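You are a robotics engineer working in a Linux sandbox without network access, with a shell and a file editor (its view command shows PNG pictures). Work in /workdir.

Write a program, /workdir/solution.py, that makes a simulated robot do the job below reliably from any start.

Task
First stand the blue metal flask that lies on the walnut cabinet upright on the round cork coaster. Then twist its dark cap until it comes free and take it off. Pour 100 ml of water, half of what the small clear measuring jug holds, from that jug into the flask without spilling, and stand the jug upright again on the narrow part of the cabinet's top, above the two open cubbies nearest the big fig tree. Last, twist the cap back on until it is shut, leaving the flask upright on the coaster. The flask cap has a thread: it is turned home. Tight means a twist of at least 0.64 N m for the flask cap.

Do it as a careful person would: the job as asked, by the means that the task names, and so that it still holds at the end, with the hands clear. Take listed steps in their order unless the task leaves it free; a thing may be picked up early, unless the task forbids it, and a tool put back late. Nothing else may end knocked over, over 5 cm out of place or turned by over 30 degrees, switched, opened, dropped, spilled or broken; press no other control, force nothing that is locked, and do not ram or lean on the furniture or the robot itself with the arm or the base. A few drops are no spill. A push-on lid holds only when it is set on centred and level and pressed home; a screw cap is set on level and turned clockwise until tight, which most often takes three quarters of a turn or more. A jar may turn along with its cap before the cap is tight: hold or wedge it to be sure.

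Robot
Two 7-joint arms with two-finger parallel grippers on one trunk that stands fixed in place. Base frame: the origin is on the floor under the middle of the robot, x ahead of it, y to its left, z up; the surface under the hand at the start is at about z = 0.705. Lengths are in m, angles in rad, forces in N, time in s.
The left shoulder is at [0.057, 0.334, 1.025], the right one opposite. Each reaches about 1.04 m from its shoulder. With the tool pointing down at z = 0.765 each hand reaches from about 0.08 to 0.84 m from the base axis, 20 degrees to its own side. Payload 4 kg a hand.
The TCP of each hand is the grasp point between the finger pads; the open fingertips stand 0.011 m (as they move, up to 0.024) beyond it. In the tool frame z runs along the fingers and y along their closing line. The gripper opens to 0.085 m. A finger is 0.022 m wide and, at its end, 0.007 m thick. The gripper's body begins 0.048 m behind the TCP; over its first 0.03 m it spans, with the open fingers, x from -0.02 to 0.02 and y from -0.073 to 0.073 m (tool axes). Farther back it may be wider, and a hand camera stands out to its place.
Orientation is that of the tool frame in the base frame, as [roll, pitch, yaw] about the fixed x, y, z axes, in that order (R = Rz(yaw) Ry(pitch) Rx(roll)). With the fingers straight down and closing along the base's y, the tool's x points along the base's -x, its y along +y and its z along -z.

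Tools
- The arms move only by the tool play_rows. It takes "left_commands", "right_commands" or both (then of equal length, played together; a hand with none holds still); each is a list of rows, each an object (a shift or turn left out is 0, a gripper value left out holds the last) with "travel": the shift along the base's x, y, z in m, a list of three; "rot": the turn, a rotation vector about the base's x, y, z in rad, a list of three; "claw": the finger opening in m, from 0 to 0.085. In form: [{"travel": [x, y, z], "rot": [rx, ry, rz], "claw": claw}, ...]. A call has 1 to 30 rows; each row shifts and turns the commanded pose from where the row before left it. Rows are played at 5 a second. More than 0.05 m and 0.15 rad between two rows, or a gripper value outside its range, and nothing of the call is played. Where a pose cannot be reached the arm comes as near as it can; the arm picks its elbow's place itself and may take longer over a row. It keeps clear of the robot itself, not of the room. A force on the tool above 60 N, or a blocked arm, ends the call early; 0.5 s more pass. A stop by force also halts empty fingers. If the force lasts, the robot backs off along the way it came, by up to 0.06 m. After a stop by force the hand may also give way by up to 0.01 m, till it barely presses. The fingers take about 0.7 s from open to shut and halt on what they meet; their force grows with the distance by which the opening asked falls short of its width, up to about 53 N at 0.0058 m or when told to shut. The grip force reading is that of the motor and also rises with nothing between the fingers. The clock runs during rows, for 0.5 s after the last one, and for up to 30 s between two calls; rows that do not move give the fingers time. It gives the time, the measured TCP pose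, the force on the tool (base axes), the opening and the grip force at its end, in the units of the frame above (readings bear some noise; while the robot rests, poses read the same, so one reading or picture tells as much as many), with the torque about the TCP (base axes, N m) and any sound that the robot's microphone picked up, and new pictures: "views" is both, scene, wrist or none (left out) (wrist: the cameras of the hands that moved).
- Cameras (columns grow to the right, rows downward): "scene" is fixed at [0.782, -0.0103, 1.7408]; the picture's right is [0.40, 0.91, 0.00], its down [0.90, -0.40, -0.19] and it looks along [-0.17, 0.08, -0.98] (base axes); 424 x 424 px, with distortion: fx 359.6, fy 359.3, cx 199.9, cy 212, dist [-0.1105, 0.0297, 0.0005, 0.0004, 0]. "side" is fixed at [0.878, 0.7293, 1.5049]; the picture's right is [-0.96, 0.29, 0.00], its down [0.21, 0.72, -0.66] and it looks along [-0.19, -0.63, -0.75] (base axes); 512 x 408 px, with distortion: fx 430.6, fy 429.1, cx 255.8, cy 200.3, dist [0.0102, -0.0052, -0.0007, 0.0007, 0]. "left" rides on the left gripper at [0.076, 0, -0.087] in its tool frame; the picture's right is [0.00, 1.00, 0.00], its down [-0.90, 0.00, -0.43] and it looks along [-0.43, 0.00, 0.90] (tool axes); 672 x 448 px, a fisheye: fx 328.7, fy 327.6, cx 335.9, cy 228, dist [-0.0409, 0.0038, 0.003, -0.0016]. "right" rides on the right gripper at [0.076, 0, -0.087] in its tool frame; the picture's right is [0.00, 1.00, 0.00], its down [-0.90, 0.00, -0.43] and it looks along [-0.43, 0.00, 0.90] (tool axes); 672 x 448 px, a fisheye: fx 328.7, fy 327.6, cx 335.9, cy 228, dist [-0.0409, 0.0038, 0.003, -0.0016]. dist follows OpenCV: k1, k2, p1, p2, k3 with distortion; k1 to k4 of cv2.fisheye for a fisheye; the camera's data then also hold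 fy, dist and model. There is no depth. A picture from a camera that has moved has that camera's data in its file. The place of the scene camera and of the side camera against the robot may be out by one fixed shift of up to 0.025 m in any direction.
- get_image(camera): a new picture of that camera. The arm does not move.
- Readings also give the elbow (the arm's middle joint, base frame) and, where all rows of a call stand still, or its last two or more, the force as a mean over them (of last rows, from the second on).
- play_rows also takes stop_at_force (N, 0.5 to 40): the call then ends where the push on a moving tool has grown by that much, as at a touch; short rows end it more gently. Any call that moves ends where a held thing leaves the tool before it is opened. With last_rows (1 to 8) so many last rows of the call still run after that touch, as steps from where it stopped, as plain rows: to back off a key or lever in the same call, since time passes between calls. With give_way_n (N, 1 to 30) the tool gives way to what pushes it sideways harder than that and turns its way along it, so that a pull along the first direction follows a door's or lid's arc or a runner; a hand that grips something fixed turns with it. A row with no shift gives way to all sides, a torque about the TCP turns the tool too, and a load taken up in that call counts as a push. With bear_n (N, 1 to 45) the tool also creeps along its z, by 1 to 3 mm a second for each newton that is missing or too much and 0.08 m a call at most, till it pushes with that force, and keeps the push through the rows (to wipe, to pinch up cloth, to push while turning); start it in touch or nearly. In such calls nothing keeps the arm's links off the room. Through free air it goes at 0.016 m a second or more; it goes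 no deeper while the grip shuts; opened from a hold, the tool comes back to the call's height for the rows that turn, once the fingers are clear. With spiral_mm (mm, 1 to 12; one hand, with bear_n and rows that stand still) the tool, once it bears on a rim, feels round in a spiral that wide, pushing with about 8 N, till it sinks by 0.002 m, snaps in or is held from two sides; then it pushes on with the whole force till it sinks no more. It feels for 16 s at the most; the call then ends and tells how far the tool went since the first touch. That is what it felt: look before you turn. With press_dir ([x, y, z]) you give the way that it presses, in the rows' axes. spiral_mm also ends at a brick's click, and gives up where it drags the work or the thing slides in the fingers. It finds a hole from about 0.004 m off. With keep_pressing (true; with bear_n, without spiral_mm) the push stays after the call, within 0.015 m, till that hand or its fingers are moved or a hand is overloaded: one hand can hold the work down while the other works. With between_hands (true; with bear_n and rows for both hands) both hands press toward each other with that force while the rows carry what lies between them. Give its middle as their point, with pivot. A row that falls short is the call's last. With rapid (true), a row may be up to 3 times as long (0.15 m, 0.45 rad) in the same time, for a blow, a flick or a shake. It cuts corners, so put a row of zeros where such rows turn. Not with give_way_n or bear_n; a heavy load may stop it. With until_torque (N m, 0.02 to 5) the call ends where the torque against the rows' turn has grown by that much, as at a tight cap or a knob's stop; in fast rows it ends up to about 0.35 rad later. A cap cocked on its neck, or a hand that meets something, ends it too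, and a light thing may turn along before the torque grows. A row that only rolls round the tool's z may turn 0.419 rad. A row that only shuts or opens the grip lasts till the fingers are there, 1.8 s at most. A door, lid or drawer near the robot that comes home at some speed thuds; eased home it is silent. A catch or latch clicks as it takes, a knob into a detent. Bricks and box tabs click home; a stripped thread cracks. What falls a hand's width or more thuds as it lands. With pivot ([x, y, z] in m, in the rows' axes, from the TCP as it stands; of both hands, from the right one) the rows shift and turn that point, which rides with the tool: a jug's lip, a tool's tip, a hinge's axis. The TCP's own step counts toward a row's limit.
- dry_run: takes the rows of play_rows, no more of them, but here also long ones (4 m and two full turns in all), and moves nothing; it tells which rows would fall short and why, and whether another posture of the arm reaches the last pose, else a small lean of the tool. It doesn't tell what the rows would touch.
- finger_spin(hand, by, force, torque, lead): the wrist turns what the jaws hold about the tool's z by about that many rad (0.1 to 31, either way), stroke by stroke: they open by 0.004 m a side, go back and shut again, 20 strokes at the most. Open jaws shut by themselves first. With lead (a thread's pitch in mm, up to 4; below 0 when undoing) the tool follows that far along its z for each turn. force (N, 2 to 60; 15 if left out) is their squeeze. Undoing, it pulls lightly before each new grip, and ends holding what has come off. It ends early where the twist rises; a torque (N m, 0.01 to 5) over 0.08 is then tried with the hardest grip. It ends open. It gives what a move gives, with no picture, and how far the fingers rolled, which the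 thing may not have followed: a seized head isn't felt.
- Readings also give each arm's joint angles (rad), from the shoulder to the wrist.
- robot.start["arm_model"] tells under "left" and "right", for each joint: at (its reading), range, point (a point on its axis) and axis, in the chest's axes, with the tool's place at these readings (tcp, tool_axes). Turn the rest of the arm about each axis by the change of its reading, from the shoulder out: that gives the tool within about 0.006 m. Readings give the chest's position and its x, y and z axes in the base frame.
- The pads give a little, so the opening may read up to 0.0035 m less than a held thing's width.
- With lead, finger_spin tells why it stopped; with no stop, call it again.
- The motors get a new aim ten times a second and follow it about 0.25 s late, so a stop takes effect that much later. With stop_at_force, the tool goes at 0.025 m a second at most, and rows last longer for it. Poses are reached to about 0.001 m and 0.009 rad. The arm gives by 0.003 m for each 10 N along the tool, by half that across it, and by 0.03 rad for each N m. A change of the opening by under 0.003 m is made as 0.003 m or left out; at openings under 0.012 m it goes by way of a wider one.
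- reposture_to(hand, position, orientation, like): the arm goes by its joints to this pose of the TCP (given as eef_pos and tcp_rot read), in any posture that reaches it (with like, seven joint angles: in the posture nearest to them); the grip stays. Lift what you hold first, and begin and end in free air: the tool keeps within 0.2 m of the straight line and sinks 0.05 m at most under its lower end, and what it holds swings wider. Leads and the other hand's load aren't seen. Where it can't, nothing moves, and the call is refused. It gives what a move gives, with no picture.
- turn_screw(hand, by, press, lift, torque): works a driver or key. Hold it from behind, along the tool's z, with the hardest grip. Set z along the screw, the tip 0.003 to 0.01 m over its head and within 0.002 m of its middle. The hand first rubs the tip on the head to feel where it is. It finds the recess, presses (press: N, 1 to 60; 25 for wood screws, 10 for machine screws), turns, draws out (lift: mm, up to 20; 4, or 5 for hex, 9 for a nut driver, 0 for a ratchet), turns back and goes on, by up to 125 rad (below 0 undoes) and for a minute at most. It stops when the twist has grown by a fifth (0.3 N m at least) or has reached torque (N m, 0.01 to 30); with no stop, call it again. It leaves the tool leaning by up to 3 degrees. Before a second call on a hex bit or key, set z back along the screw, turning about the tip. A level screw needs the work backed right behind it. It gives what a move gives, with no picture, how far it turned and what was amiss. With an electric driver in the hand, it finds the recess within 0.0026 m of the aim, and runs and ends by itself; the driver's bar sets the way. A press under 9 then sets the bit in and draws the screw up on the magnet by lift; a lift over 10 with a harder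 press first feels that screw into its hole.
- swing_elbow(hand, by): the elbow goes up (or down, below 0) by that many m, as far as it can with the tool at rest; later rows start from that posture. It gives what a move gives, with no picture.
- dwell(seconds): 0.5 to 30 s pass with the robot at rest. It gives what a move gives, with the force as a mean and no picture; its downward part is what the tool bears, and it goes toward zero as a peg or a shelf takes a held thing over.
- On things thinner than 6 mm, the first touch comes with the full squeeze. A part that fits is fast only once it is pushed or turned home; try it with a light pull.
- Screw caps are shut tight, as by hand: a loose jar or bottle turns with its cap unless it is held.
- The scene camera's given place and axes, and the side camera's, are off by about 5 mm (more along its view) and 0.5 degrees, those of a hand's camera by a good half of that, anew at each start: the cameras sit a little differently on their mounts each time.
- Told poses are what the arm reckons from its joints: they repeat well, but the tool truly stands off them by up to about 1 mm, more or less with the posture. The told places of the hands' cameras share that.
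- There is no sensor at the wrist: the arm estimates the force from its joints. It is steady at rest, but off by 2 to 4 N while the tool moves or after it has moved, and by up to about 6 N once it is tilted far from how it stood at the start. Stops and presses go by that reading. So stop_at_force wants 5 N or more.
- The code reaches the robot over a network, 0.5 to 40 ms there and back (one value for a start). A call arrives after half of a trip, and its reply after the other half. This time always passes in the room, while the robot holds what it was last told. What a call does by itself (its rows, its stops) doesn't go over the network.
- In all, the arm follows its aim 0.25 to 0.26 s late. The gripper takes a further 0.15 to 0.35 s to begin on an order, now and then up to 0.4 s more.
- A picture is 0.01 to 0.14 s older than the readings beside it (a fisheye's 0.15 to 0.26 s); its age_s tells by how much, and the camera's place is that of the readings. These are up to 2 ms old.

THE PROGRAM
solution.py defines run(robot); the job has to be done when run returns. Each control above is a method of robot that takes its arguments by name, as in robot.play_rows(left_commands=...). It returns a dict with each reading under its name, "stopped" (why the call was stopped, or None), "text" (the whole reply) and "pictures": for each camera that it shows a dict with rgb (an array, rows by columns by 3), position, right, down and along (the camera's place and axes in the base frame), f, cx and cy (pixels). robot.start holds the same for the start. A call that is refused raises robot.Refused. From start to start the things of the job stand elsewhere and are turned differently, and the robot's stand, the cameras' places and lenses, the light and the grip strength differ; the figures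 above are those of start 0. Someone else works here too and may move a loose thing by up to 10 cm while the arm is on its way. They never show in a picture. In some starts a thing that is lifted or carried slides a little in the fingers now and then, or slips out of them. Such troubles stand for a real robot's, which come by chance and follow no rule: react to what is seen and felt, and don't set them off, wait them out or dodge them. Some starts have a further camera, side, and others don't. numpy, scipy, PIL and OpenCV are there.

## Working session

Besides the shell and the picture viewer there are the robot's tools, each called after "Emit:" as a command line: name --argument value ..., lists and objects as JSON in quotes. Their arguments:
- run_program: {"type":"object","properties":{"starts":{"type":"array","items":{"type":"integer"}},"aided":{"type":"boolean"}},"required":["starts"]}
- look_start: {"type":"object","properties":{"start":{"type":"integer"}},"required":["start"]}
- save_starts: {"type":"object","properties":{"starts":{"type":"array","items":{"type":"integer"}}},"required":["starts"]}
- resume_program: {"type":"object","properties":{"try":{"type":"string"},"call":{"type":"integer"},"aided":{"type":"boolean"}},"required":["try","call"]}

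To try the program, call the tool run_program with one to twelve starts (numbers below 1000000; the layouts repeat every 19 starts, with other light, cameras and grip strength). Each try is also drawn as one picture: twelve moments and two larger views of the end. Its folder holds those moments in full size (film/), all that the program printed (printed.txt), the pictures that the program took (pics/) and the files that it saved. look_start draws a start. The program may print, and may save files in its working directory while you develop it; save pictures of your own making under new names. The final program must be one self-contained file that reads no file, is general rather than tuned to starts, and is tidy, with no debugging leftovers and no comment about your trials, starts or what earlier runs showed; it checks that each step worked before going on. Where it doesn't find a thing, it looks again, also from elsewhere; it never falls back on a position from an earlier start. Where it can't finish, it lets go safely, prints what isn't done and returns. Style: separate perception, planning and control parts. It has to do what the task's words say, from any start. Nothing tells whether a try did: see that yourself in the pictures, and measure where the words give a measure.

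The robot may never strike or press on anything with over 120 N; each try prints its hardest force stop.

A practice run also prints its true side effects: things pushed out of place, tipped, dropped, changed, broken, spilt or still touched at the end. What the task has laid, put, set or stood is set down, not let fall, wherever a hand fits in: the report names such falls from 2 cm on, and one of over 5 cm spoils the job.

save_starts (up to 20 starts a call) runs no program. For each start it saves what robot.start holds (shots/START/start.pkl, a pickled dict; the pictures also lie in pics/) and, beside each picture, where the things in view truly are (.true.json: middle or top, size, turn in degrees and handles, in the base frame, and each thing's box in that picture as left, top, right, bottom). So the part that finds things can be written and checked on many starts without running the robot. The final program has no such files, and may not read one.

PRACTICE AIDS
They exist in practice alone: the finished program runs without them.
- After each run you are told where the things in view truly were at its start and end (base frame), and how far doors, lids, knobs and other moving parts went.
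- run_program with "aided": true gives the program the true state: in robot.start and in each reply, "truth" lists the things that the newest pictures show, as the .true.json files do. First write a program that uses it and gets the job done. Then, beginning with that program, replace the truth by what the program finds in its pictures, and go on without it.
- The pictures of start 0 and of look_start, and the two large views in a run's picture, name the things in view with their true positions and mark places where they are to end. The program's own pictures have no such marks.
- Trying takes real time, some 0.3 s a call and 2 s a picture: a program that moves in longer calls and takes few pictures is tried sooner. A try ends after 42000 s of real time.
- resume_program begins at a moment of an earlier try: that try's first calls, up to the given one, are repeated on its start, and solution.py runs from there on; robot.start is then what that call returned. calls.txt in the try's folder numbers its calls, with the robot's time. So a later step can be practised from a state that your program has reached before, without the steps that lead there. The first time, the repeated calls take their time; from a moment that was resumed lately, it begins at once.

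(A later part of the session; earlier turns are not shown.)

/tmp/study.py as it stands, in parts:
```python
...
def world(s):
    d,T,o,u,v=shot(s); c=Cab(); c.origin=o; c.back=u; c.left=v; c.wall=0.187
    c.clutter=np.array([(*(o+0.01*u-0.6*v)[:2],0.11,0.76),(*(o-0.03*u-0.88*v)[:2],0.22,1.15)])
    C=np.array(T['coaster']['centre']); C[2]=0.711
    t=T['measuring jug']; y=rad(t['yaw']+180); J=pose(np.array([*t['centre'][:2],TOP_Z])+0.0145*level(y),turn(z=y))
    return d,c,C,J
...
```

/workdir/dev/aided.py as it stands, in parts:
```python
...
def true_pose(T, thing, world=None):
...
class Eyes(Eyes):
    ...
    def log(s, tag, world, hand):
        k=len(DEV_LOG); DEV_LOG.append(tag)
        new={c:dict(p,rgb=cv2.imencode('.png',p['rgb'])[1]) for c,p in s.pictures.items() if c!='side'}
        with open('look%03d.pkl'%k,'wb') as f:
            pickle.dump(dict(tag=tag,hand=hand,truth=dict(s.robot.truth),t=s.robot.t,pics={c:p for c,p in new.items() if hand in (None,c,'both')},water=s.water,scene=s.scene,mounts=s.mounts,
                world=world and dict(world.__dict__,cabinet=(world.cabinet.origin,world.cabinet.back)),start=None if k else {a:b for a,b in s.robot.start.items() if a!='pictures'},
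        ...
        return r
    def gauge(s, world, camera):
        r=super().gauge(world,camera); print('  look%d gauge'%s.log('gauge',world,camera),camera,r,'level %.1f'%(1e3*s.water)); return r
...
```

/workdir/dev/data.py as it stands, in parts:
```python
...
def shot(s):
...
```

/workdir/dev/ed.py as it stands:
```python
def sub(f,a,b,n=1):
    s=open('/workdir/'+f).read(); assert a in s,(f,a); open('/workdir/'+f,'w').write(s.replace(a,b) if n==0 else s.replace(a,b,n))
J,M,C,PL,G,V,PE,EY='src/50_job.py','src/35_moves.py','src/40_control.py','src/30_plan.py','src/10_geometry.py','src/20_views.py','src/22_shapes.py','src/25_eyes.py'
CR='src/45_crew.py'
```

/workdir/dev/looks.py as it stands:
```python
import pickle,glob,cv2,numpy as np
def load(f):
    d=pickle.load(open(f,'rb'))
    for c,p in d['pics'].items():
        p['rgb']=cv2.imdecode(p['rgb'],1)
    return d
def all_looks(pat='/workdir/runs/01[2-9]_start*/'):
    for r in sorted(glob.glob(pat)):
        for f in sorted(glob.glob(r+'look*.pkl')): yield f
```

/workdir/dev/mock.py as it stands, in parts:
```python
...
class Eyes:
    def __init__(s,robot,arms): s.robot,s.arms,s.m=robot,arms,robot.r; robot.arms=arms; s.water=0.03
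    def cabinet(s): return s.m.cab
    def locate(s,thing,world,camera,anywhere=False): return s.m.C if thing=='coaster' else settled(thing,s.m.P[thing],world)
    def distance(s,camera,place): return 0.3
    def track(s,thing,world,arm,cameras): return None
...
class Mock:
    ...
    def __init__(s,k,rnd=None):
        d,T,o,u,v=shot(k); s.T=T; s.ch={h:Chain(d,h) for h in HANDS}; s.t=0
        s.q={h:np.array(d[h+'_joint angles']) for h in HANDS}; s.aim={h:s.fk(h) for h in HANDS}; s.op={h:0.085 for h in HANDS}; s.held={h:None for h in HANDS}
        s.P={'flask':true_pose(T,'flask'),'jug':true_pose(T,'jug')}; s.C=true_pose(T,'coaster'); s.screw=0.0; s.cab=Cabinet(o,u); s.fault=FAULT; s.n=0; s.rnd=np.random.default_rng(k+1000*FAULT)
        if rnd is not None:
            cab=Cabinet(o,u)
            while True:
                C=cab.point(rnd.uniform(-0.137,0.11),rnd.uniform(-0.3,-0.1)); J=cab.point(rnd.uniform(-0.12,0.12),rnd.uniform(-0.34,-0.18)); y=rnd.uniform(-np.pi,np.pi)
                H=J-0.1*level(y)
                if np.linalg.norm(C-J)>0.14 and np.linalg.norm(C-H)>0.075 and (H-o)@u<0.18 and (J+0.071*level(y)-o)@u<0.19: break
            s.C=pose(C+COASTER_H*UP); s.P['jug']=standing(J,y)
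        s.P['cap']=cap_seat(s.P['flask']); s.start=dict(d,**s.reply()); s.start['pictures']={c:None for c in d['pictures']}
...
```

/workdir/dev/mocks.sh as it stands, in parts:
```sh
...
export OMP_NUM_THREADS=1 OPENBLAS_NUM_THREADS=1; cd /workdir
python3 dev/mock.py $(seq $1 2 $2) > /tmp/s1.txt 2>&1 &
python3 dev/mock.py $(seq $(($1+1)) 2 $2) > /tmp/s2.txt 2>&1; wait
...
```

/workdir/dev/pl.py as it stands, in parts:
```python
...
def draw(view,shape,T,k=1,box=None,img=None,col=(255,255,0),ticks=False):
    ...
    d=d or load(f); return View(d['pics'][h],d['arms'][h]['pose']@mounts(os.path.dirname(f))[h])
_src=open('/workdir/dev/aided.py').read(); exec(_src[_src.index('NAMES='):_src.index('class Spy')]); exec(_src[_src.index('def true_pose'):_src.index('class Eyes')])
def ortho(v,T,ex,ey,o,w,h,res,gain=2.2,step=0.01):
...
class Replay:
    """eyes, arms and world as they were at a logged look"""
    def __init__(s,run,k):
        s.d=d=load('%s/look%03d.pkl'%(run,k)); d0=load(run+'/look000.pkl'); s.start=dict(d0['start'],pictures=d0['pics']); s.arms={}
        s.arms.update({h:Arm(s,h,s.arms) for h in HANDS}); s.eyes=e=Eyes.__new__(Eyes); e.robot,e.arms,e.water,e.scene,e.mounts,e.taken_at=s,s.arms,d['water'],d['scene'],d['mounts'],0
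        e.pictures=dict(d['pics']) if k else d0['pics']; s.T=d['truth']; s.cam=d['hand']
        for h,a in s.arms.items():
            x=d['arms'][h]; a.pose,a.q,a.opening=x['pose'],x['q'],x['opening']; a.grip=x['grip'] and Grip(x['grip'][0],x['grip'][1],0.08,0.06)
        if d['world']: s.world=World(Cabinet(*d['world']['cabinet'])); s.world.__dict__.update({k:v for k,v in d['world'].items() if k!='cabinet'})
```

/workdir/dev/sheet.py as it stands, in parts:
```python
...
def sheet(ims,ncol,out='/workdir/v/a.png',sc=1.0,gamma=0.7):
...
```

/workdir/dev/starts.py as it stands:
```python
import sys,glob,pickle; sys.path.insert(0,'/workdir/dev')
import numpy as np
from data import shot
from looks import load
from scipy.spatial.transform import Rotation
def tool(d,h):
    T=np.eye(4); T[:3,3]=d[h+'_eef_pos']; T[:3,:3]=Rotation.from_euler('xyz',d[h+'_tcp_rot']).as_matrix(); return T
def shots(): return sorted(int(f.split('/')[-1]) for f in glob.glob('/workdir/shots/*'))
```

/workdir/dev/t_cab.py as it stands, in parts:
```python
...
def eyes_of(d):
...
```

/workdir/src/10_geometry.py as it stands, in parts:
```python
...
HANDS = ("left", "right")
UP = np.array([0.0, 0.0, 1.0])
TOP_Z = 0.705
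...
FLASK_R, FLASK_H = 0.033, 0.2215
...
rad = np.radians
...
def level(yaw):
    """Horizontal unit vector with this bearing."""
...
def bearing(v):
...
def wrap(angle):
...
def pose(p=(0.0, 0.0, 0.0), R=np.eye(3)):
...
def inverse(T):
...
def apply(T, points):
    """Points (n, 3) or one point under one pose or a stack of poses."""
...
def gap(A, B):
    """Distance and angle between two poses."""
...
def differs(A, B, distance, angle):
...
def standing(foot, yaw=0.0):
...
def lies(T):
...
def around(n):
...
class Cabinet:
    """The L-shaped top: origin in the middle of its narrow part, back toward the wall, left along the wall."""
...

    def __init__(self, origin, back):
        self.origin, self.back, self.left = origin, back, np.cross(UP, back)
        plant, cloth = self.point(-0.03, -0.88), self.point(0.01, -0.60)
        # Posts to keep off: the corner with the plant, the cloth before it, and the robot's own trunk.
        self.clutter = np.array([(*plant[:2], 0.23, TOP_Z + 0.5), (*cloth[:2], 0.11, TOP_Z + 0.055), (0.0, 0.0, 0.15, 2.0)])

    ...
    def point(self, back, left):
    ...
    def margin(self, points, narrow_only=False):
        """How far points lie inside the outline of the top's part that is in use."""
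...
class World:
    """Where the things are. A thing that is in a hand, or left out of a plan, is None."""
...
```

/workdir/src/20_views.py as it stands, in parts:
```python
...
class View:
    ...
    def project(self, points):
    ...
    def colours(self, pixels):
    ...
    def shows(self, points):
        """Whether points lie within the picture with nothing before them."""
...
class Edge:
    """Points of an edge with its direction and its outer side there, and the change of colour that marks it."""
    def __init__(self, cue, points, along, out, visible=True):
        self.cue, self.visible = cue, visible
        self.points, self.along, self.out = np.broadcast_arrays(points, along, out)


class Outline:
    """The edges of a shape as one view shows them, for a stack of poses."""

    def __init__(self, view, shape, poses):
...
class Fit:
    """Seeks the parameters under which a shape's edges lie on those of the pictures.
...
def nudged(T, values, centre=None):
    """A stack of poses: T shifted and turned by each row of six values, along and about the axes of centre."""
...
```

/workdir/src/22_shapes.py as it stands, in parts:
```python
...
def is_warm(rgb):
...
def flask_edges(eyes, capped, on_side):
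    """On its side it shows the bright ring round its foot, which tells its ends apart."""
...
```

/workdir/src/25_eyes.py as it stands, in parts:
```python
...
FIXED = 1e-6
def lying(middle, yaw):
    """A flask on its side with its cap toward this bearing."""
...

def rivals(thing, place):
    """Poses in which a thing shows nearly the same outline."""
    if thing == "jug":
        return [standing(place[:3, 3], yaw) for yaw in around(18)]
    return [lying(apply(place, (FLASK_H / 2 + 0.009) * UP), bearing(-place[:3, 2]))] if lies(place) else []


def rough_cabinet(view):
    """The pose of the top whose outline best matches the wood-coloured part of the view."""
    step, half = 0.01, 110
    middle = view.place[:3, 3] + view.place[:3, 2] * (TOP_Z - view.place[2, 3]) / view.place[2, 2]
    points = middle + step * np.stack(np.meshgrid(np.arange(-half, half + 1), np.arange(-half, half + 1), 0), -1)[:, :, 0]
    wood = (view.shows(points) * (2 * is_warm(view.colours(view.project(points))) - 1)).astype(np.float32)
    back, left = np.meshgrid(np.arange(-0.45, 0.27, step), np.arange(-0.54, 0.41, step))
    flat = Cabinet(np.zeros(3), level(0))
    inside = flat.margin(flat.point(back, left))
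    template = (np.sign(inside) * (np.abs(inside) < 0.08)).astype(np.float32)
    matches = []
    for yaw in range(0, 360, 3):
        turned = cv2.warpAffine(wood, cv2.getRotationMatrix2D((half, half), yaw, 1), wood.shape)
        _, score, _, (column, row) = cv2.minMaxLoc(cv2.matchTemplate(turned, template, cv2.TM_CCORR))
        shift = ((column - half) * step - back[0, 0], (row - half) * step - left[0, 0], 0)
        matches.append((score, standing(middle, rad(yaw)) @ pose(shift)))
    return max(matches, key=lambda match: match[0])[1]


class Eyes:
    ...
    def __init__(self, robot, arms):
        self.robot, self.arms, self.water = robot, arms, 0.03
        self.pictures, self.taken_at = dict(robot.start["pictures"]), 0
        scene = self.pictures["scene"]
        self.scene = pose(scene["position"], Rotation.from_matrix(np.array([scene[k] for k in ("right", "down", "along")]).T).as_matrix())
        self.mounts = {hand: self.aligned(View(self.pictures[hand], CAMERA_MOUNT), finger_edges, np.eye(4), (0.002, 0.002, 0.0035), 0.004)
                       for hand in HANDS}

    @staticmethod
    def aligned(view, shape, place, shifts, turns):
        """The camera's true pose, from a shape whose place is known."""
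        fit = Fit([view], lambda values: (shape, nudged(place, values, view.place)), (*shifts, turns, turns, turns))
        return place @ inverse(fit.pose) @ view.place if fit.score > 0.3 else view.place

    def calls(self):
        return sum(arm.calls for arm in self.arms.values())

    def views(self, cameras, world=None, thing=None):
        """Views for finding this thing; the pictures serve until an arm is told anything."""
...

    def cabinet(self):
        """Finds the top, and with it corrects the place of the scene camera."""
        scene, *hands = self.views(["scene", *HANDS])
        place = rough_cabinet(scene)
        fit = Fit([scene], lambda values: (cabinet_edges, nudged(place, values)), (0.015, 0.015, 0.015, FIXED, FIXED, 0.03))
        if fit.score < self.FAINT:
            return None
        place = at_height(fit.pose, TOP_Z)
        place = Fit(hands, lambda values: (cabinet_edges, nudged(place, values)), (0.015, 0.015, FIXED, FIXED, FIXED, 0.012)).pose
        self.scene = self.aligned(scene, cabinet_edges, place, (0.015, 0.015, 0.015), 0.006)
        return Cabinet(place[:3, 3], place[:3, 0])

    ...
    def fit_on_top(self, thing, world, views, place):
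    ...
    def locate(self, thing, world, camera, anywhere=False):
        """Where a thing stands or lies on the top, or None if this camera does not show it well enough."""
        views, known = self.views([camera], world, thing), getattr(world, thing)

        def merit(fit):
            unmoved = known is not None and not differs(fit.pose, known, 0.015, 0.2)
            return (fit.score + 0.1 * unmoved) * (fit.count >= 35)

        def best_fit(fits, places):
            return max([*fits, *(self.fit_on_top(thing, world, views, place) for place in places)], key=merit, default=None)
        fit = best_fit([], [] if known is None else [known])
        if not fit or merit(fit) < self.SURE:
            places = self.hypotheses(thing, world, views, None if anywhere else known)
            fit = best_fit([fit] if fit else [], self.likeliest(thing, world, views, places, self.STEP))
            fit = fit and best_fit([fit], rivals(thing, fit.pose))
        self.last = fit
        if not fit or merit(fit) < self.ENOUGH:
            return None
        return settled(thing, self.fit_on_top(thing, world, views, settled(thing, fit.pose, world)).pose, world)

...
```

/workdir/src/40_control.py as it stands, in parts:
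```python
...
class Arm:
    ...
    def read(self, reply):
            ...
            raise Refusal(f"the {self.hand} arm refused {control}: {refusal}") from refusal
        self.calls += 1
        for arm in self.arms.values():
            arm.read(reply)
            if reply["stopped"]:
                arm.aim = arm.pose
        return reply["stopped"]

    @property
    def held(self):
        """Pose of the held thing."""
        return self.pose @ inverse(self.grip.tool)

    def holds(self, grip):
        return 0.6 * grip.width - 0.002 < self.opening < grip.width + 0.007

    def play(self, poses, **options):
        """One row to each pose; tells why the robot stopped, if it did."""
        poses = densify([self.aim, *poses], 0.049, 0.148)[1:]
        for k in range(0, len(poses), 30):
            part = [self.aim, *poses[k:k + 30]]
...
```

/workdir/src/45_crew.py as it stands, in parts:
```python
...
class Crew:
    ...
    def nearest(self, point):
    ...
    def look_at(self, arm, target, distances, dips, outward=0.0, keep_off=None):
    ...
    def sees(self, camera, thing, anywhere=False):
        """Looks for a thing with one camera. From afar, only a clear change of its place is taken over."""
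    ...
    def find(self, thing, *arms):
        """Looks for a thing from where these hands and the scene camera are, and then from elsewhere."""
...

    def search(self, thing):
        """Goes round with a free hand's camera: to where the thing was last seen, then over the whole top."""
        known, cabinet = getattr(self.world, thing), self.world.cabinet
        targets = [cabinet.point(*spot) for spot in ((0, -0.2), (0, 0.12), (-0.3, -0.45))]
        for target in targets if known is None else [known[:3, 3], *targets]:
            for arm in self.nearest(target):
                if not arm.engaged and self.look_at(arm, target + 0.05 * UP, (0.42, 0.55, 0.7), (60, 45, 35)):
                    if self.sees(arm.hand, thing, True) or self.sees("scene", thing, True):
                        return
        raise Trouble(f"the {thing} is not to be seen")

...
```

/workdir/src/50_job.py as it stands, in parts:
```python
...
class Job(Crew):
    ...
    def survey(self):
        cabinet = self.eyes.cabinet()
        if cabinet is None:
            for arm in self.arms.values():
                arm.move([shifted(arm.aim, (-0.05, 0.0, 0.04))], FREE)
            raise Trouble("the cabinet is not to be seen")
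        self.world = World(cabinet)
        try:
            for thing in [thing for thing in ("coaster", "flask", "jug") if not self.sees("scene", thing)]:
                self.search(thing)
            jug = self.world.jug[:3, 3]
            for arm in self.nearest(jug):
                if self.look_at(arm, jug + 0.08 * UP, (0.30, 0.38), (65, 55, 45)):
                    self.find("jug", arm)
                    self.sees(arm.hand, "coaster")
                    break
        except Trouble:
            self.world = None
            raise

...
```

```bash
cd /workdir && python3 - <<'E'
import sys; sys.path.insert(0,'dev')
from ed import *
sub(V,'''        self.points, self.along, self.out = np.broadcast_arrays(points, along, out)
''','''        self.points, self.along, self.out = np.broadcast_arrays(points, along, out)

    def moved(self, T):
        turned = T[:3, :3].T
        return Edge(self.cue, apply(T, self.points), self.along @ turned, self.out @ turned, self.visible)
''')
sub(EY,'''    @staticmethod
    def shape(thing''','''    def align_scene(self, world):
        """Corrects the place of the scene camera by the top and the things, as the hands' cameras have shown them."""
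        def edges(eyes):
            parts = [(cabinet_edges, world.cabinet.frame)]
            for thing in ("coaster", "flask", "jug"):
                places = np.tile(getattr(world, thing), (len(eyes), 1, 1))
                parts.append((self.shape(thing, world, np.full(len(eyes), self.water), places), places[0]))
            return [edge.moved(place) for shape, place in parts for edge in shape(apply(inverse(place), eyes))]
        self.scene = self.aligned(*self.views(["scene"]), edges, np.eye(4), (0.015, 0.015, 0.015), 0.006)

    @staticmethod
    def shape(thing''')
sub(EY,'''def rivals(thing, place):
    """Poses in which a thing shows nearly the same outline."""
    if thing == "jug":
        return [standing(place[:3, 3], yaw) for yaw in around(18)]
    return [lying(apply(place, (FLASK_H / 2 + 0.009) * UP), bearing(-place[:3, 2]))] if lies(place) else []
''','''def end_for_end(flask):
    """The lying flask the other way round, which shows nearly the same outline."""
    return lying(apply(flask, (FLASK_H / 2 + 0.009) * UP), bearing(-flask[:3, 2]))
''')
sub(EY,'''            fit = fit and best_fit([fit], rivals(thing, fit.pose))
''','''            if fit and thing == "jug":
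                fit = best_fit([fit], [standing(fit.pose[:3, 3], yaw) for yaw in around(18)])
        if fit and lies(fit.pose):
            ends = fit, self.fit_on_top(thing, world, views, end_for_end(fit.pose))
            fit = max(ends, key=lambda end: end.evidence + 8 * unmoved(end))
''')
sub(EY,'''        def merit(fit):
            unmoved = known is not None and not differs(fit.pose, known, 0.015, 0.2)
            return (fit.score + 0.1 * unmoved) * (fit.count >= 35)
''','''        def unmoved(fit):
            return known is not None and not differs(fit.pose, known, 0.015, 0.2)

        def merit(fit):
            return (fit.score + 0.1 * unmoved(fit)) * (fit.count >= 35)
''')
E
cat > dev/t_al.py <<'E'
from t_cab import *
def err(th,f,T):
    t=true_pose(T,th)
    if f is None: return 'NONE'
    m=0.1*UP*(th=='flask'); return '%s a%.0f'%(np.round(1e3*(apply(f,m)-apply(t,m))[:2]).astype(int).tolist(),np.degrees(gap(f,t)[1]))
for s in (list(map(int,sys.argv[1:])) or shots()):
    d,T,o,u,v=shot(s); e=eyes_of(d); W=World(e.cabinet()); out=''
    for th in('coaster','flask','jug'):
        f=e.locate(th,W,'scene'); setattr(W,th,f); out+=' %s %.2f'%(err(th,f,T),e.last.score if e.last else 0)
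    for th in('coaster','flask','jug'): setattr(W,th,true_pose(T,th))
    s0=e.scene.copy(); e.align_scene(W); out+=' || %s'%((e.scene-s0)[:3,3]*1e3).round()
    for th in('coaster','flask','jug'):
        f=e.locate(th,W,'scene'); out+=' %s %.2f'%(err(th,f,T),e.last.score if e.last else 0)
    print(s,out,flush=True)
E
export OMP_NUM_THREADS=1; (python3 dev/t_al.py $(seq 57 66) > /tmp/a1 2>&1 &  python3 dev/t_al.py $(seq 67 76) > /tmp/a2 2>&1; wait; cat /tmp/a1 /tmp/a2)
```

```text
57  [-1, 4] a0 0.78 [-2, 2] a1 0.74 [-2, 6] a1 0.55 || [ 9. -2.  5.] [-1, 0] a0 0.79 [0, -1] a1 0.75 [0, 1] a0 0.53
58  [-3, 2] a0 0.81 [-4, 1] a1 0.73 [-3, 4] a1 0.72 || [11. -9.  3.] [-2, 0] a0 0.81 [-2, -1] a1 0.74 [-1, 0] a1 0.70
59  [1, 3] a0 0.80 [0, 1] a0 0.78 [0, 5] a1 0.71 || [1. 2. 4.] [0, 0] a0 0.80 [0, 0] a0 0.79 [0, 1] a1 0.71
60  [-3, 4] a0 0.81 [-3, 0] a1 0.78 [-6, 2] a0 0.68 || [15. -0.  7.] [-1, 0] a0 0.82 [-1, -1] a1 0.79 [-1, 0] a0 0.68
61  [-1, 6] a0 0.81 [-2, 3] a1 0.75 [-3, 6] a0 0.74 || [  9. -12.   6.] [0, 1] a0 0.82 [0, -1] a1 0.76 [-1, 0] a0 0.72
62  [-3, 3] a0 0.81 [-3, 3] a0 0.77 [-2, 6] a1 0.64 || [13. -4.  6.] [-1, 0] a0 0.82 [-1, 0] a0 0.78 [1, 1] a2 0.63
63  [-4, 4] a0 0.82 [-3, 3] a1 0.75 [-3, 6] a1 0.55 || [ 10. -10.   3.] [-3, 1] a0 0.82 [-1, 0] a1 0.76 [-1, 2] a1 0.53
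64  [-1, 2] a0 0.81 [-2, 2] a0 0.78 [-2, 5] a1 0.72 || [10. -0.  4.] [0, 0] a0 0.82 [-1, 0] a0 0.79 [0, 2] a1 0.71
65  [-7, 3] a0 0.82 [-6, 5] a0 0.76 [-5, 3] a0 0.76 || [ 13. -11.  -5.] [-1, -1] a0 0.82 [0, 0] a0 0.77 [-1, 1] a1 0.81
66  [-2, 2] a0 0.81 [-1, 2] a0 0.79 [-1, 4] a1 0.70 || [ 4. -6.  5.] [-1, -1] a0 0.81 [0, 0] a0 0.79 [0, 1] a1 0.69
67  [-3, -8] a0 0.79 [-4, -6] a0 0.59 [-1, -10] a1 0.52 || [ 17.   5. -19.] [-1, 1] a0 0.83 [-1, 0] a0 0.74 [1, 0] a0 0.66
68  [-5, -6] a0 0.82 [-5, -5] a1 0.76 [-4, -10] a1 0.67 || [ 12.   5. -15.] [-2, 0] a0 0.83 [0, -1] a1 0.76 [0, 0] a1 0.73
69  [-10, -4] a0 0.82 [-9, -6] a0 0.76 [-6, -3] a0 0.68 || [12.  0.  4.] [-9, -5] a0 0.83 [-7, -6] a0 0.76 [-3, -5] a0 0.67
70  [-4, 2] a0 0.83 [-5, 1] a0 0.75 [-3, 4] a1 0.63 || [10. -7.  3.] [-3, 0] a0 0.83 [-3, -1] a1 0.76 [-1, 1] a1 0.62
71  [-3, 4] a0 0.82 [-2, 3] a1 0.74 [-3, 6] a0 0.69 || [ 11. -16.   3.] [-2, 0] a0 0.82 [-1, 0] a1 0.75 [-1, 1] a0 0.69
72  [0, 6] a0 0.70 [0, 4] a0 0.78 [-1, 9] a0 0.59 || [ 4. -3.  8.] [-1, 0] a0 0.71 [0, 1] a0 0.78 [0, 2] a1 0.57
73  [0, 4] a0 0.83 [-1, 2] a1 0.77 [0, 5] a1 0.68 || [  1. -11.   2.] [0, 1] a0 0.83 [0, -1] a1 0.78 [1, 0] a1 0.69
74  [-2, 3] a0 0.82 [-1, 2] a1 0.79 [-1, 6] a0 0.67 || [5. 3. 4.] [-1, 0] a0 0.83 [0, 0] a0 0.80 [0, 1] a0 0.67
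75  [-2, 3] a0 0.83 [-2, 3] a0 0.76 [-2, 6] a1 0.68 || [  9. -10.   4.] [-1, 0] a0 0.84 [-1, 0] a1 0.77 [-1, 1] a1 0.67
76  [-1, 2] a0 0.82 [-3, 1] a0 0.76 [0, 4] a0 0.72 || [ 5. -6.  3.] [-1, 0] a0 0.82 [-2, 0] a0 0.77 [1, 1] a0 0.70
```

```bash
cd /workdir && cat > dev/t_cab3.py <<'E'
from t_cab import *
X=[]
for s in (list(map(int,sys.argv[1:])) or shots()):
    d,T,o,u,v=shot(s); e=eyes_of(d); c=e.cabinet()
    X.append([(c.origin-o)@u*1e3,(c.origin-o)@v*1e3,np.degrees(wrap(bearing(c.back)-bearing(u)))]); print(s,np.round(X[-1],1),end='; ')
print(np.mean(X,0),np.std(X,0))
E
export OMP_NUM_THREADS=1; python3 dev/t_cab3.py
```

```text
0 [-0.  -1.2  0. ]; 1 [-0.  -0.8 -0.2]; 2 [ 3.5  1.  -0.4]; 3 [-1.6 -1.1 -0.1]; 4 [ 2.6 -3.7 -0.4]; 5 [-4.5 -1.1  0.3]; 6 [-1.5 -0.5 -0.1]; 7 [ 1.5 -0.7 -0. ]; 8 [ 0.2 -1.9 -0.1]; 9 [-1.5 -0.9  0. ]; 10 [-2.  -1.1 -0. ]; 11 [-2.5 -2.1 -0.2]; 12 [-4.7  0.   0.1]; 13 [-3.  -3.7 -0.2]; 14 [-0.2 -3.2 -0.1]; 15 [-1.7 -1.1 -0. ]; 16 [0.3 2.8 0.1]; 17 [-0.8 -6.1 -0.2]; 18 [-2.5 -8.1 -0.2]; 19 [-1.3  0.8  0.4]; 20 [-3.6 -1.8 -0. ]; 21 [-1.4 -0.3  0. ]; 22 [-2.4 -0.6  0.1]; 23 [-0.4 -1.6 -0.1]; 24 [-1.3 -7.2 -0.8]; 25 [-2.  -3.6 -0.2]; 26 [-1.  -0.5 -0. ]; 27 [ 0.5 -0.1 -0.1]; 28 [-1.7  0.3 -0.2]; 29 [-4.4 -1.1  0.1]; 30 [-3.4 -2.2 -0.4]; 31 [-1.5 -4.3 -0.2]; 32 [-2.6  0.3 -0.2]; 33 [-2.8 -0.   0.1]; 34 [-1.6 -1.   0.5]; 35 [-2.2 -1.2 -0.1]; 36 [-0.3 -0.2  0.1]; 37 [-0.9 -1.1 -0.4]; 38 [-2.1  0.3  0.2]; 39 [-1.1 -1.5  0.4]; 57 [-0.8  0.3 -0.1]; 58 [-3.5 -1.9 -0. ]; 59 [ 0.3 -1.1  0.1]; 60 [-2.  -2.3 -0.3]; 61 [-0.9  0.3  0.1]; 62 [-2.2 -0.6  0.1]; 63 [-2.2 -0.7 -0.3]; 64 [-1.4 -1.2  0.2]; 65 [  -3.  -432.9 -179.8]; 66 [-1.2 -0.7 -0. ]; 67 [-0.8  1.1  0.6]; 68 [-0.4 -1.4  0.1]; 69 [-10.4   0.7   0.3]; 70 [-4.7 -1.4  0.1]; 71 [-2.3  0.4 -0.2]; 72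 [-0.1  1.3 -0.1]; 73 [-0.3 -0.3 -0.1]; 74 [ 0.2 -0.2 -0.2]; 75 [-2.  -0.2 -0.2]; 76 [-3.  -0.4  0.4]; [-1.6073 -8.3574 -3.0263] [ 1.9406 55.2969 23.0133]
```

```bash
cd /workdir && cat > /tmp/t.py <<'E'
import sys; sys.path.insert(0,'/workdir/dev')
from t_cab import *
ims=[]
for s in (65,69):
    d,T,o,u,v=shot(s); e=eyes_of(d); vs=e.views(['scene',*HANDS]); P=rough_cabinet(vs[0])
    ims.append((draw(vs[0],cabinet_edges,P,1),str(s)))
    ims.append(((is_warm(vs[0].rgb)[...,None]*np.ones(3)*255).astype(np.uint8),'warm'))
    c=e.cabinet(); ims+=[(draw(w,cabinet_edges,c.frame,1)[:424],str(s)) for w in e.views([*HANDS])]
sheet(ims,4,sc=0.7)
E
python3 /tmp/t.py
```

```text
(no output)
```

View /workdir/v/a.png

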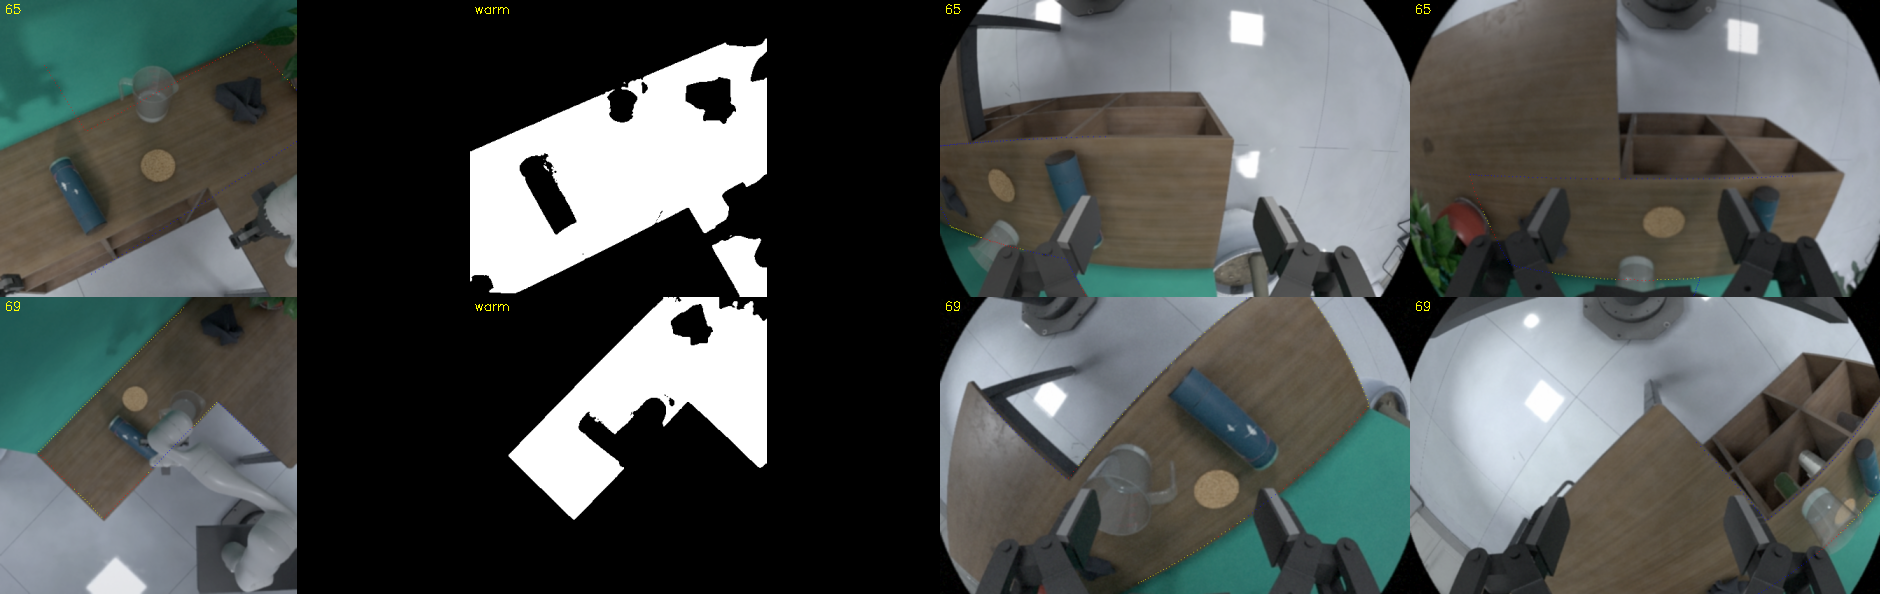

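```bash
cd /workdir && python3 - <<'E'
import sys; sys.path.insert(0,'dev')
from ed import *
s=open(EY).read()
a=s.index('def rough_cabinet'); b=s.index('class Eyes')
s=s[:a]+'''def rough_cabinet(views):
    """The pose of the top, with its front to the robot, whose outline best matches what the views show as wood."""
    step, half, middle = 0.01, 110, np.array([0.6, 0.0, TOP_Z])
    steps = np.arange(-half, half + 1)
    points = middle + step * np.stack(np.meshgrid(steps, steps, 0), -1)[:, :, 0]
    votes = (view.shows(points) * np.where(is_warm(view.colours(view.project(points))), 1, -2) for view in views)
    wood = np.clip(sum(votes), -1, 1).astype(np.float32)
    back, left = np.meshgrid(np.arange(-0.45, 0.27, step), np.arange(-0.54, 0.41, step))
    flat = Cabinet(np.zeros(3), level(0))
    inside = flat.margin(flat.point(back, left))
    template = (np.sign(inside) * (np.abs(inside) < 0.08)).astype(np.float32)
    matches = []
    for yaw in range(-90, 91, 2):
        turned = cv2.warpAffine(wood, cv2.getRotationMatrix2D((half, half), yaw, 1), wood.shape)
        _, score, _, (column, row) = cv2.minMaxLoc(cv2.matchTemplate(turned, template, cv2.TM_CCORR))
        shift = ((column - half) * step - back[0, 0], (row - half) * step - left[0, 0], 0)
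        matches.append((score, standing(middle, rad(yaw)) @ pose(shift)))
    return max(matches, key=lambda match: match[0])[1]


def fit_cabinet(views, place, rise=FIXED):
    return Fit(views, lambda values: (cabinet_edges, nudged(place, values)), (0.015, 0.015, rise, FIXED, FIXED, 0.02))


'''+s[b:]
a=s.index('    def cabinet(self)'); b=s.index('    def align_scene')
s=s[:a]+'''    def cabinet(self):
        """Finds the top, and with it corrects the place of the scene camera."""
        scene, *hands = views = self.views(["scene", *HANDS])
        fit = fit_cabinet(hands, rough_cabinet(views))
        if fit.score < self.FAINT:
            return None
        self.scene = self.aligned(scene, cabinet_edges, fit.pose, (0.015, 0.015, 0.015), 0.006)
        return Cabinet(fit.pose[:3, 3], fit.pose[:3, 0])

'''+s[b:]
open(EY,'w').write(s)
E
cat > dev/t_cab3.py <<'E'
from t_cab import *
X=[]
for s in (list(map(int,sys.argv[1:])) or shots()):
    d,T,o,u,v=shot(s); e=eyes_of(d); vs=e.views(['scene',*HANDS]); P=rough_cabinet(vs); f=fit_cabinet(vs[1:],P)
    E=lambda P:[(P[:3,3]-o)@u*1e3,(P[:3,3]-o)@v*1e3,np.degrees(wrap(bearing(P[:3,0])-bearing(u)))]
    X.append(E(P)+E(f.pose)); print(s,np.round(X[-1],1),'%.2f n%d'%(f.score,f.count),(f.errors[:2]*1e3).round(1))
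print(np.mean(X,0),np.std(X,0))
E
export OMP_NUM_THREADS=1; python3 dev/t_cab3.py
```

```text
0 [-10.   -8.5   0.   -0.   -1.2   0. ] 0.77 n148 [0.8 0.5]
1 [-10.   -8.5   0.   -0.1  -0.8  -0.2] 0.67 n143 [1.1 0.7]
2 [-10.   -8.5   0.    3.4   0.9  -0.3] 0.62 n124 [1.1 0.9]
3 [ 0.  -8.5  0.  -1.6 -1.1 -0.1] 0.76 n177 [0.8 0.5]
4 [ 0.  -8.5  0.   2.5 -3.8 -0.4] 0.61 n163 [0.9 1.1]
5 [-20.   -8.5   0.   -4.7  -1.2   0.3] 0.67 n134 [1.  0.9]
6 [-10.   -8.5   0.   -1.6  -0.5  -0.1] 0.58 n143 [1.4 0.8]
7 [ 0.  -8.5  0.   1.6 -0.8 -0. ] 0.68 n158 [0.9 0.7]
8 [ 0.  -8.5  0.   0.2 -2.  -0.1] 0.68 n173 [0.8 0.6]
9 [-10.   -8.5   0.   -1.6  -0.9   0. ] 0.74 n141 [0.9 0.6]
10 [-10.   -8.5   0.   -2.2  -1.    0.1] 0.61 n132 [1.  1.2]
11 [-10.   -8.5   0.   -2.5  -2.1  -0.2] 0.73 n162 [0.8 0.6]
12 [-5.9 -2.  -1.  -4.7 -0.   0.1] 0.56 n183 [0.3 0.6]
13 [-10.   -8.5   0.   -3.   -3.6  -0.1] 0.66 n131 [0.9 0.9]
14 [-10.  -18.5   0.   -0.2  -3.3  -0.2] 0.73 n132 [0.9 0.9]
15 [-26.   -6.6  -2.   -2.1  -1.3  -0.1] 0.61 n165 [1.2 0.7]
16 [-10.    1.5   0.    0.3   2.9   0.1] 0.64 n134 [1.  1.3]
17 [ 0.   1.5  0.  -0.9 -6.2 -0.1] 0.66 n137 [0.8 1.2]
18 [-10.   -8.5   0.   -2.5  -8.1  -0.2] 0.64 n138 [0.9 1.4]
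19 [-10.   -8.5   0.   -1.3   0.7   0.4] 0.68 n132 [0.9 0.9]
20 [-20.    1.5   0.   -3.6  -1.8   0. ] 0.63 n143 [1.1 1.1]
21 [-10.    1.5   0.   -1.8  -0.4   0.1] 0.61 n130 [1.3 1.4]
22 [-10.   -8.5   0.   -2.4  -0.6   0.1] 0.74 n144 [0.9 0.5]
23 [-10.   -8.5   0.   -0.5  -1.6  -0.1] 0.67 n159 [1.  0.7]
24 [-10.   -8.5   0.   -1.4  -7.8  -0.9] 0.64 n152 [1.  1.1]
25 [-10.    1.5   0.   -2.4  -3.4  -0.1] 0.54 n139 [1.3 1.1]
26 [-10.    1.5   0.   -1.1  -0.4   0. ] 0.69 n134 [0.9 1.1]
27 [-10.   -8.5   0.    0.4  -0.1  -0.1] 0.73 n157 [0.8 0.8]
28 [-10.   -8.5   0.   -1.7   0.3  -0.2] 0.75 n132 [0.9 0.8]
29 [-10.   -8.5   0.   -4.3  -1.1   0.1] 0.74 n134 [0.9 1.2]
30 [-10.  -18.5   0.   -3.4  -2.8  -0.5] 0.72 n134 [0.8 0.9]
31 [-16.1 -11.8  -1.   -1.4  -4.4  -0.3] 0.74 n119 [0.7 0.8]
32 [-10.   -8.5   0.   -2.7   0.3  -0.2] 0.76 n138 [0.9 0.6]
33 [-10.    1.5   0.   -2.8   0.    0.2] 0.67 n141 [1.  0.6]
34 [-10.   -8.5   0.   -1.7  -0.9   0.6] 0.69 n134 [1.  0.9]
35 [-10.   -8.5   0.   -2.2  -1.1  -0.1] 0.75 n170 [0.9 0.6]
36 [-10.    1.5   0.   -0.3  -0.2   0.1] 0.73 n129 [0.8 0.9]
37 [-10.   -8.5   0.   -0.9  -1.2  -0.4] 0.71 n128 [0.9 1.1]
38 [-10.   -8.5   0.   -2.2   0.3   0.2] 0.74 n129 [0.8 1. ]
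39 [-10.   -8.5   0.   -1.1  -1.5   0.4] 0.76 n139 [1.  0.7]
57 [ 0.   1.5  0.  -0.9  0.3 -0. ] 0.79 n128 [0.8 0.9]
58 [-10.   -8.5   0.   -3.6  -2.   -0.1] 0.61 n138 [1.1 0.7]
59 [-10.   -8.5   0.    0.2  -1.2   0.1] 0.50 n160 [1.1 1. ]
60 [-10.   -8.5   0.   -2.1  -2.3  -0.4] 0.68 n135 [0.8 0.8]
61 [-10.   -8.5   0.   -1.    0.2   0.2] 0.70 n130 [0.9 1.1]
62 [-10.   -8.5   0.   -2.3  -0.6   0.2] 0.71 n145 [1.  0.6]
63 [-10.   -8.5   0.   -2.3  -0.7  -0.3] 0.76 n140 [1.  0.7]
64 [-10.   -8.5   0.   -1.5  -1.3   0.2] 0.73 n139 [1.  0.8]
65 [-20.   -8.5   0.   -0.7  -0.9  -0.4] 0.66 n152 [0.8 0.5]
66 [-10.   -8.5   0.   -1.2  -0.7  -0. ] 0.73 n142 [1.  0.6]
67 [-10.   -8.5   0.   -1.1   1.1   0.6] 0.69 n134 [1.  0.8]
68 [-10.   -8.5   0.   -0.5  -1.5   0.1] 0.74 n136 [0.8 0.8]
69 [-14.7  -5.4   1.  -10.3   0.7   0.3] 0.43 n159 [0.3 0.7]
70 [-10.   -8.5   0.   -4.5  -1.5   0.1] 0.60 n125 [1.6 0.7]
71 [-10.   -8.5   0.   -2.3   0.4  -0.2] 0.68 n144 [0.9 0.7]
72 [-10.   -8.5   0.   -0.1   1.3  -0.2] 0.67 n127 [1.  1.7]
73 [-10.    1.5   0.   -0.3  -0.3  -0.1] 0.69 n136 [1.  0.9]
74 [ 0.  -8.5  0.   0.2 -0.4 -0.2] 0.67 n138 [0.8 0.7]
75 [-10.   -8.5   0.   -2.1  -0.3  -0.2] 0.64 n133 [0.9 0.8]
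76 [-10.   -8.5   0.   -3.1  -0.4   0.4] 0.76 n131 [0.8 0.9]
[-9.7102 -7.03   -0.05   -1.627  -1.1986 -0.0349] [4.7    4.353  0.3379 1.9288 1.916  0.2486]
```

```bash
cd /workdir && python3 - <<'E'
import sys; sys.path.insert(0,'dev')
from ed import *
sub(EY,'''def fit_cabinet(views, place, rise=FIXED):
    return Fit(views, lambda values: (cabinet_edges, nudged(place, values)), (0.015, 0.015, rise, FIXED, FIXED, 0.02))
''','''def fit_cabinet(views, place, shift):
    return Fit(views, lambda values: (cabinet_edges, nudged(place, values)), (shift, shift, FIXED, FIXED, FIXED, shift))
''')
sub(EY,'fit_cabinet(hands, rough_cabinet(views))','fit_cabinet(hands, rough_cabinet(views), 0.017)')
sub(EY,'''        return Cabinet(fit.pose[:3, 3], fit.pose[:3, 0])

    def align_scene(self, world):
        """Corrects the place of the scene camera by the top and the things, as the hands' cameras have shown them."""
        def edges(eyes):
''','''        return Cabinet(fit.pose)

    def refine(self, world):
        """Measures the top anew from close by, and corrects the scene camera by it and by the things on it."""
        scene, *hands = self.views(["scene", *HANDS])
        world.cabinet = Cabinet(fit_cabinet(hands, world.cabinet.frame, 0.004).pose)

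        def edges(eyes):
''')
sub(EY,'self.aligned(*self.views(["scene"]), edges,','self.aligned(scene, edges,')
sub(EY,'flat = Cabinet(np.zeros(3), level(0))','flat = Cabinet(np.eye(4))')
sub(G,'''    def __init__(self, origin, back):
        self.origin, self.back, self.left = origin, back, np.cross(UP, back)
''','''    def __init__(self, frame):
        self.frame, self.origin, self.back, self.left = frame, frame[:3, 3], frame[:3, 0], frame[:3, 1]
''')
sub(G,'''    @property
    def frame(self):
        return standing(self.origin, bearing(self.back))

''','')
sub(J,'''            jug = self.world.jug[:3, 3]
            for arm in self.nearest(jug):
                if self.look_at(arm, jug + 0.08 * UP, (0.30, 0.38), (65, 55, 45)):
                    self.find("jug", arm)
                    self.sees(arm.hand, "coaster")
                    break
        except Trouble:
''','''            for thing in ("jug", "flask"):
                self.look_closely(thing)
            self.eyes.refine(self.world)
        except Trouble:
''')
sub(CR,'''    def search(self, thing):''','''    def look_closely(self, thing):
        """Measures a thing, and the coaster with it, from close by."""
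        middle = apply(getattr(self.world, thing), 0.09 * UP)
        for arm in self.nearest(middle):
            if self.look_at(arm, middle, (0.30, 0.38, 0.46), (65, 55, 45)):
                self.find(thing, arm)
                self.sees(arm.hand, "coaster")
                return

    def search(self, thing):''')
sub('dev/mock.py','Cabinet(o,u)','Cabinet(standing(o,bearing(u)))',0)
sub('dev/mock.py',"    def cabinet(s): return s.m.cab\n","    def cabinet(s): return s.m.cab\n    def refine(s,world): pass\n")
sub('dev/pl.py',"Cabinet(*d['world']['cabinet'])","Cabinet(standing(d['world']['cabinet'][0],bearing(d['world']['cabinet'][1])))")
sub('dev/aided.py',"    def gauge(s, world, camera):","""    def refine(s, world):
        a,b=world.cabinet,s.scene; super().refine(world); print('  look%d refine cabinet'%s.log('refine',world,None),(1e3*(world.cabinet.origin-a.origin)).round(1),'scene',(1e3*(s.scene-b)[:3,3]).round(1))
    def gauge(s, world, camera):""")
E
grep -n "NONE" runs/016_start*/printed.txt | grep -v "cap scene" | cut -c1-150 | grep -v start68 | head -40
```

```text
runs/016_start58/printed.txt:26:  look15 locate coaster scene NONE 0.11 n67 (0.2s)
runs/016_start59/printed.txt:6:  look5 locate coaster right NONE 0.22 n59 (0.4s)
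runs/016_start59/printed.txt:122:  look41 locate flask left NONE 0.31 n119 (44.0s)
runs/016_start60/printed.txt:6:  look5 locate coaster right NONE 0.23 n57 (0.8s)
runs/016_start60/printed.txt:9:  look8 locate coaster scene NONE 0.14 n62 (0.8s)
runs/016_start60/printed.txt:13:  look11 locate coaster scene NONE 0.14 n62 (0.6s)
runs/016_start60/printed.txt:26:  look15 locate coaster scene NONE 0.14 n66 (0.2s)
runs/016_start63/printed.txt:25:  look15 locate coaster scene NONE 0.16 n62 (0.2s)
runs/016_start63/printed.txt:180:  look37 locate jug scene NONE 0.31 n162 (1.1s)
runs/016_start63/printed.txt:191:  look41 track jug left NONE 0.32 n246 lean 0.2 slide [0, 0, 2] a1.7 ERR [0, 1, 0] dt0.2 dy-1 (6.7s)
runs/016_start63/printed.txt:198:  look44 locate flask right NONE 0.24 n92 (47.5s)
runs/016_start66/printed.txt:24:  look15 locate coaster scene NONE 0.15 n72 (0.7s)
runs/016_start69/printed.txt:27:  look15 locate coaster scene NONE 0.18 n71 (0.2s)
```

```bash
cd /workdir && cat > /tmp/t.py <<'E'
import sys; sys.path.insert(0,'/workdir/dev')
from pl import *
ims=[]
for run,k in (('016_start59',41),('016_start63',44)):
    r=Replay('/workdir/runs/'+run,k); v=r.eyes.views([r.cam],r.world,'flask')[0]
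    F=true_pose(r.T,'flask'); f=r.eyes.fit_on_top('flask',r.world,[v],F); print(f.score,f.count,(f.pose-F)[:3,3])
    ims.append((draw(v,lambda e:flask_edges(e,False,False),F,1),run))
sheet(ims,2,sc=1.3)
E
python3 /tmp/t.py
```

```text
0.30496267577209074 118 [ 0.0014 -0.0067  0.0001]
0.24228600704050793 92 [0.0022 0.0022 0.    ]
```

View /workdir/v/a.png

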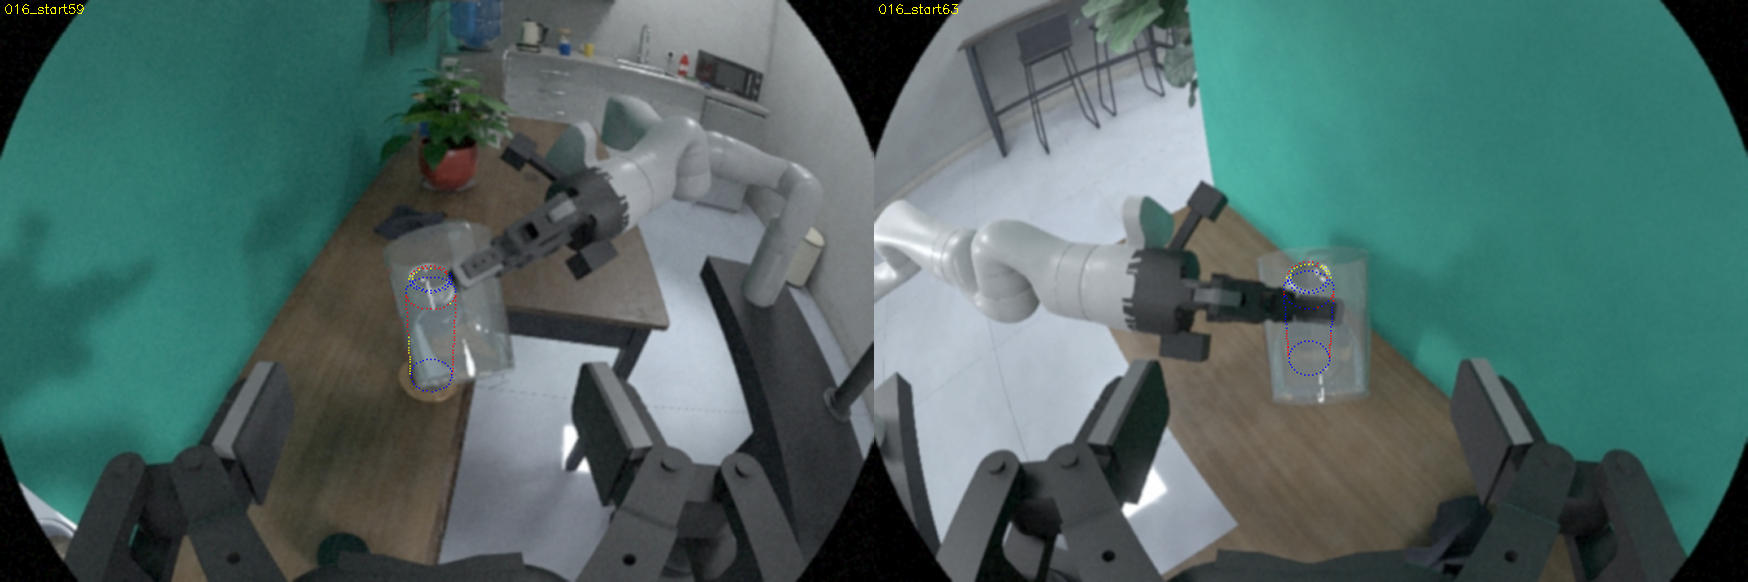

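```bash
cd /workdir && export OMP_NUM_THREADS=1 && (python3 dev/mock.py 31 44 20 > /tmp/m1 2>&1 & python3 dev/mock.py 41 38 > /tmp/m2 2>&1; wait; cat /tmp/m1 /tmp/m2 | cut -c1-700)
```

```text
31 sim 63 real 100 repo 2 shaN stal opel shal opel shal opel shal opel  ['Trouble: the left hand finds no way to the flask.', 'Trouble: the left hand finds no way to the flask.', 'Trouble: the left hand finds no way to the flask.', 'TIMEOUT ']
44 sim 17 real 100 repo 0 shaN shal shar shal shar shal shar shal  ['Trouble: the things are out of reach.', 'Trouble: the things are out of reach.', 'Trouble: the things are out of reach.', 'Trouble: the things are out of reach.', 'Trouble: the things are out of reach.', 'Trouble: the things are out of reach.', 'Trouble: the things are out of reach.', 'TIMEOUT ']
20 sim 428 real 35 repo 14 shaN star oper pour shar pour pour shur Nonr  ['Trouble: the right hand finds no way to the jug.']
41 sim 40 real 12 repo 1 shaN star oper shar oper shar oper shar oper shar oper shar oper shar oper shar oper  ['Trouble: the right hand finds no way to the flask.', 'Trouble: the right hand finds no way to the flask.', 'Trouble: the right hand finds no way to the flask.', 'Trouble: the right hand finds no way to the flask.', 'Trouble: the right hand finds no way to the flask.', 'Trouble: the right hand finds no way to the flask.', 'Trouble: the right hand finds no way to the flask.', 'Trouble: the right hand finds no way to the flask.', 'Not done: take off its cap; pour 100 ml into it; stand the jug on the narrow top; shut the flask again.']
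38 sim 349 real 100 repo 16 shaN star oper pour pour shur shar shur shar shur shar shur shar  ['Trouble: the left hand did not get where it should.', 'Trouble: the right hand finds no way to the flask.', 'Trouble: the right hand finds no way to the flask.', 'Trouble: the right hand finds no way to the flask.', 'TIMEOUT ']
```

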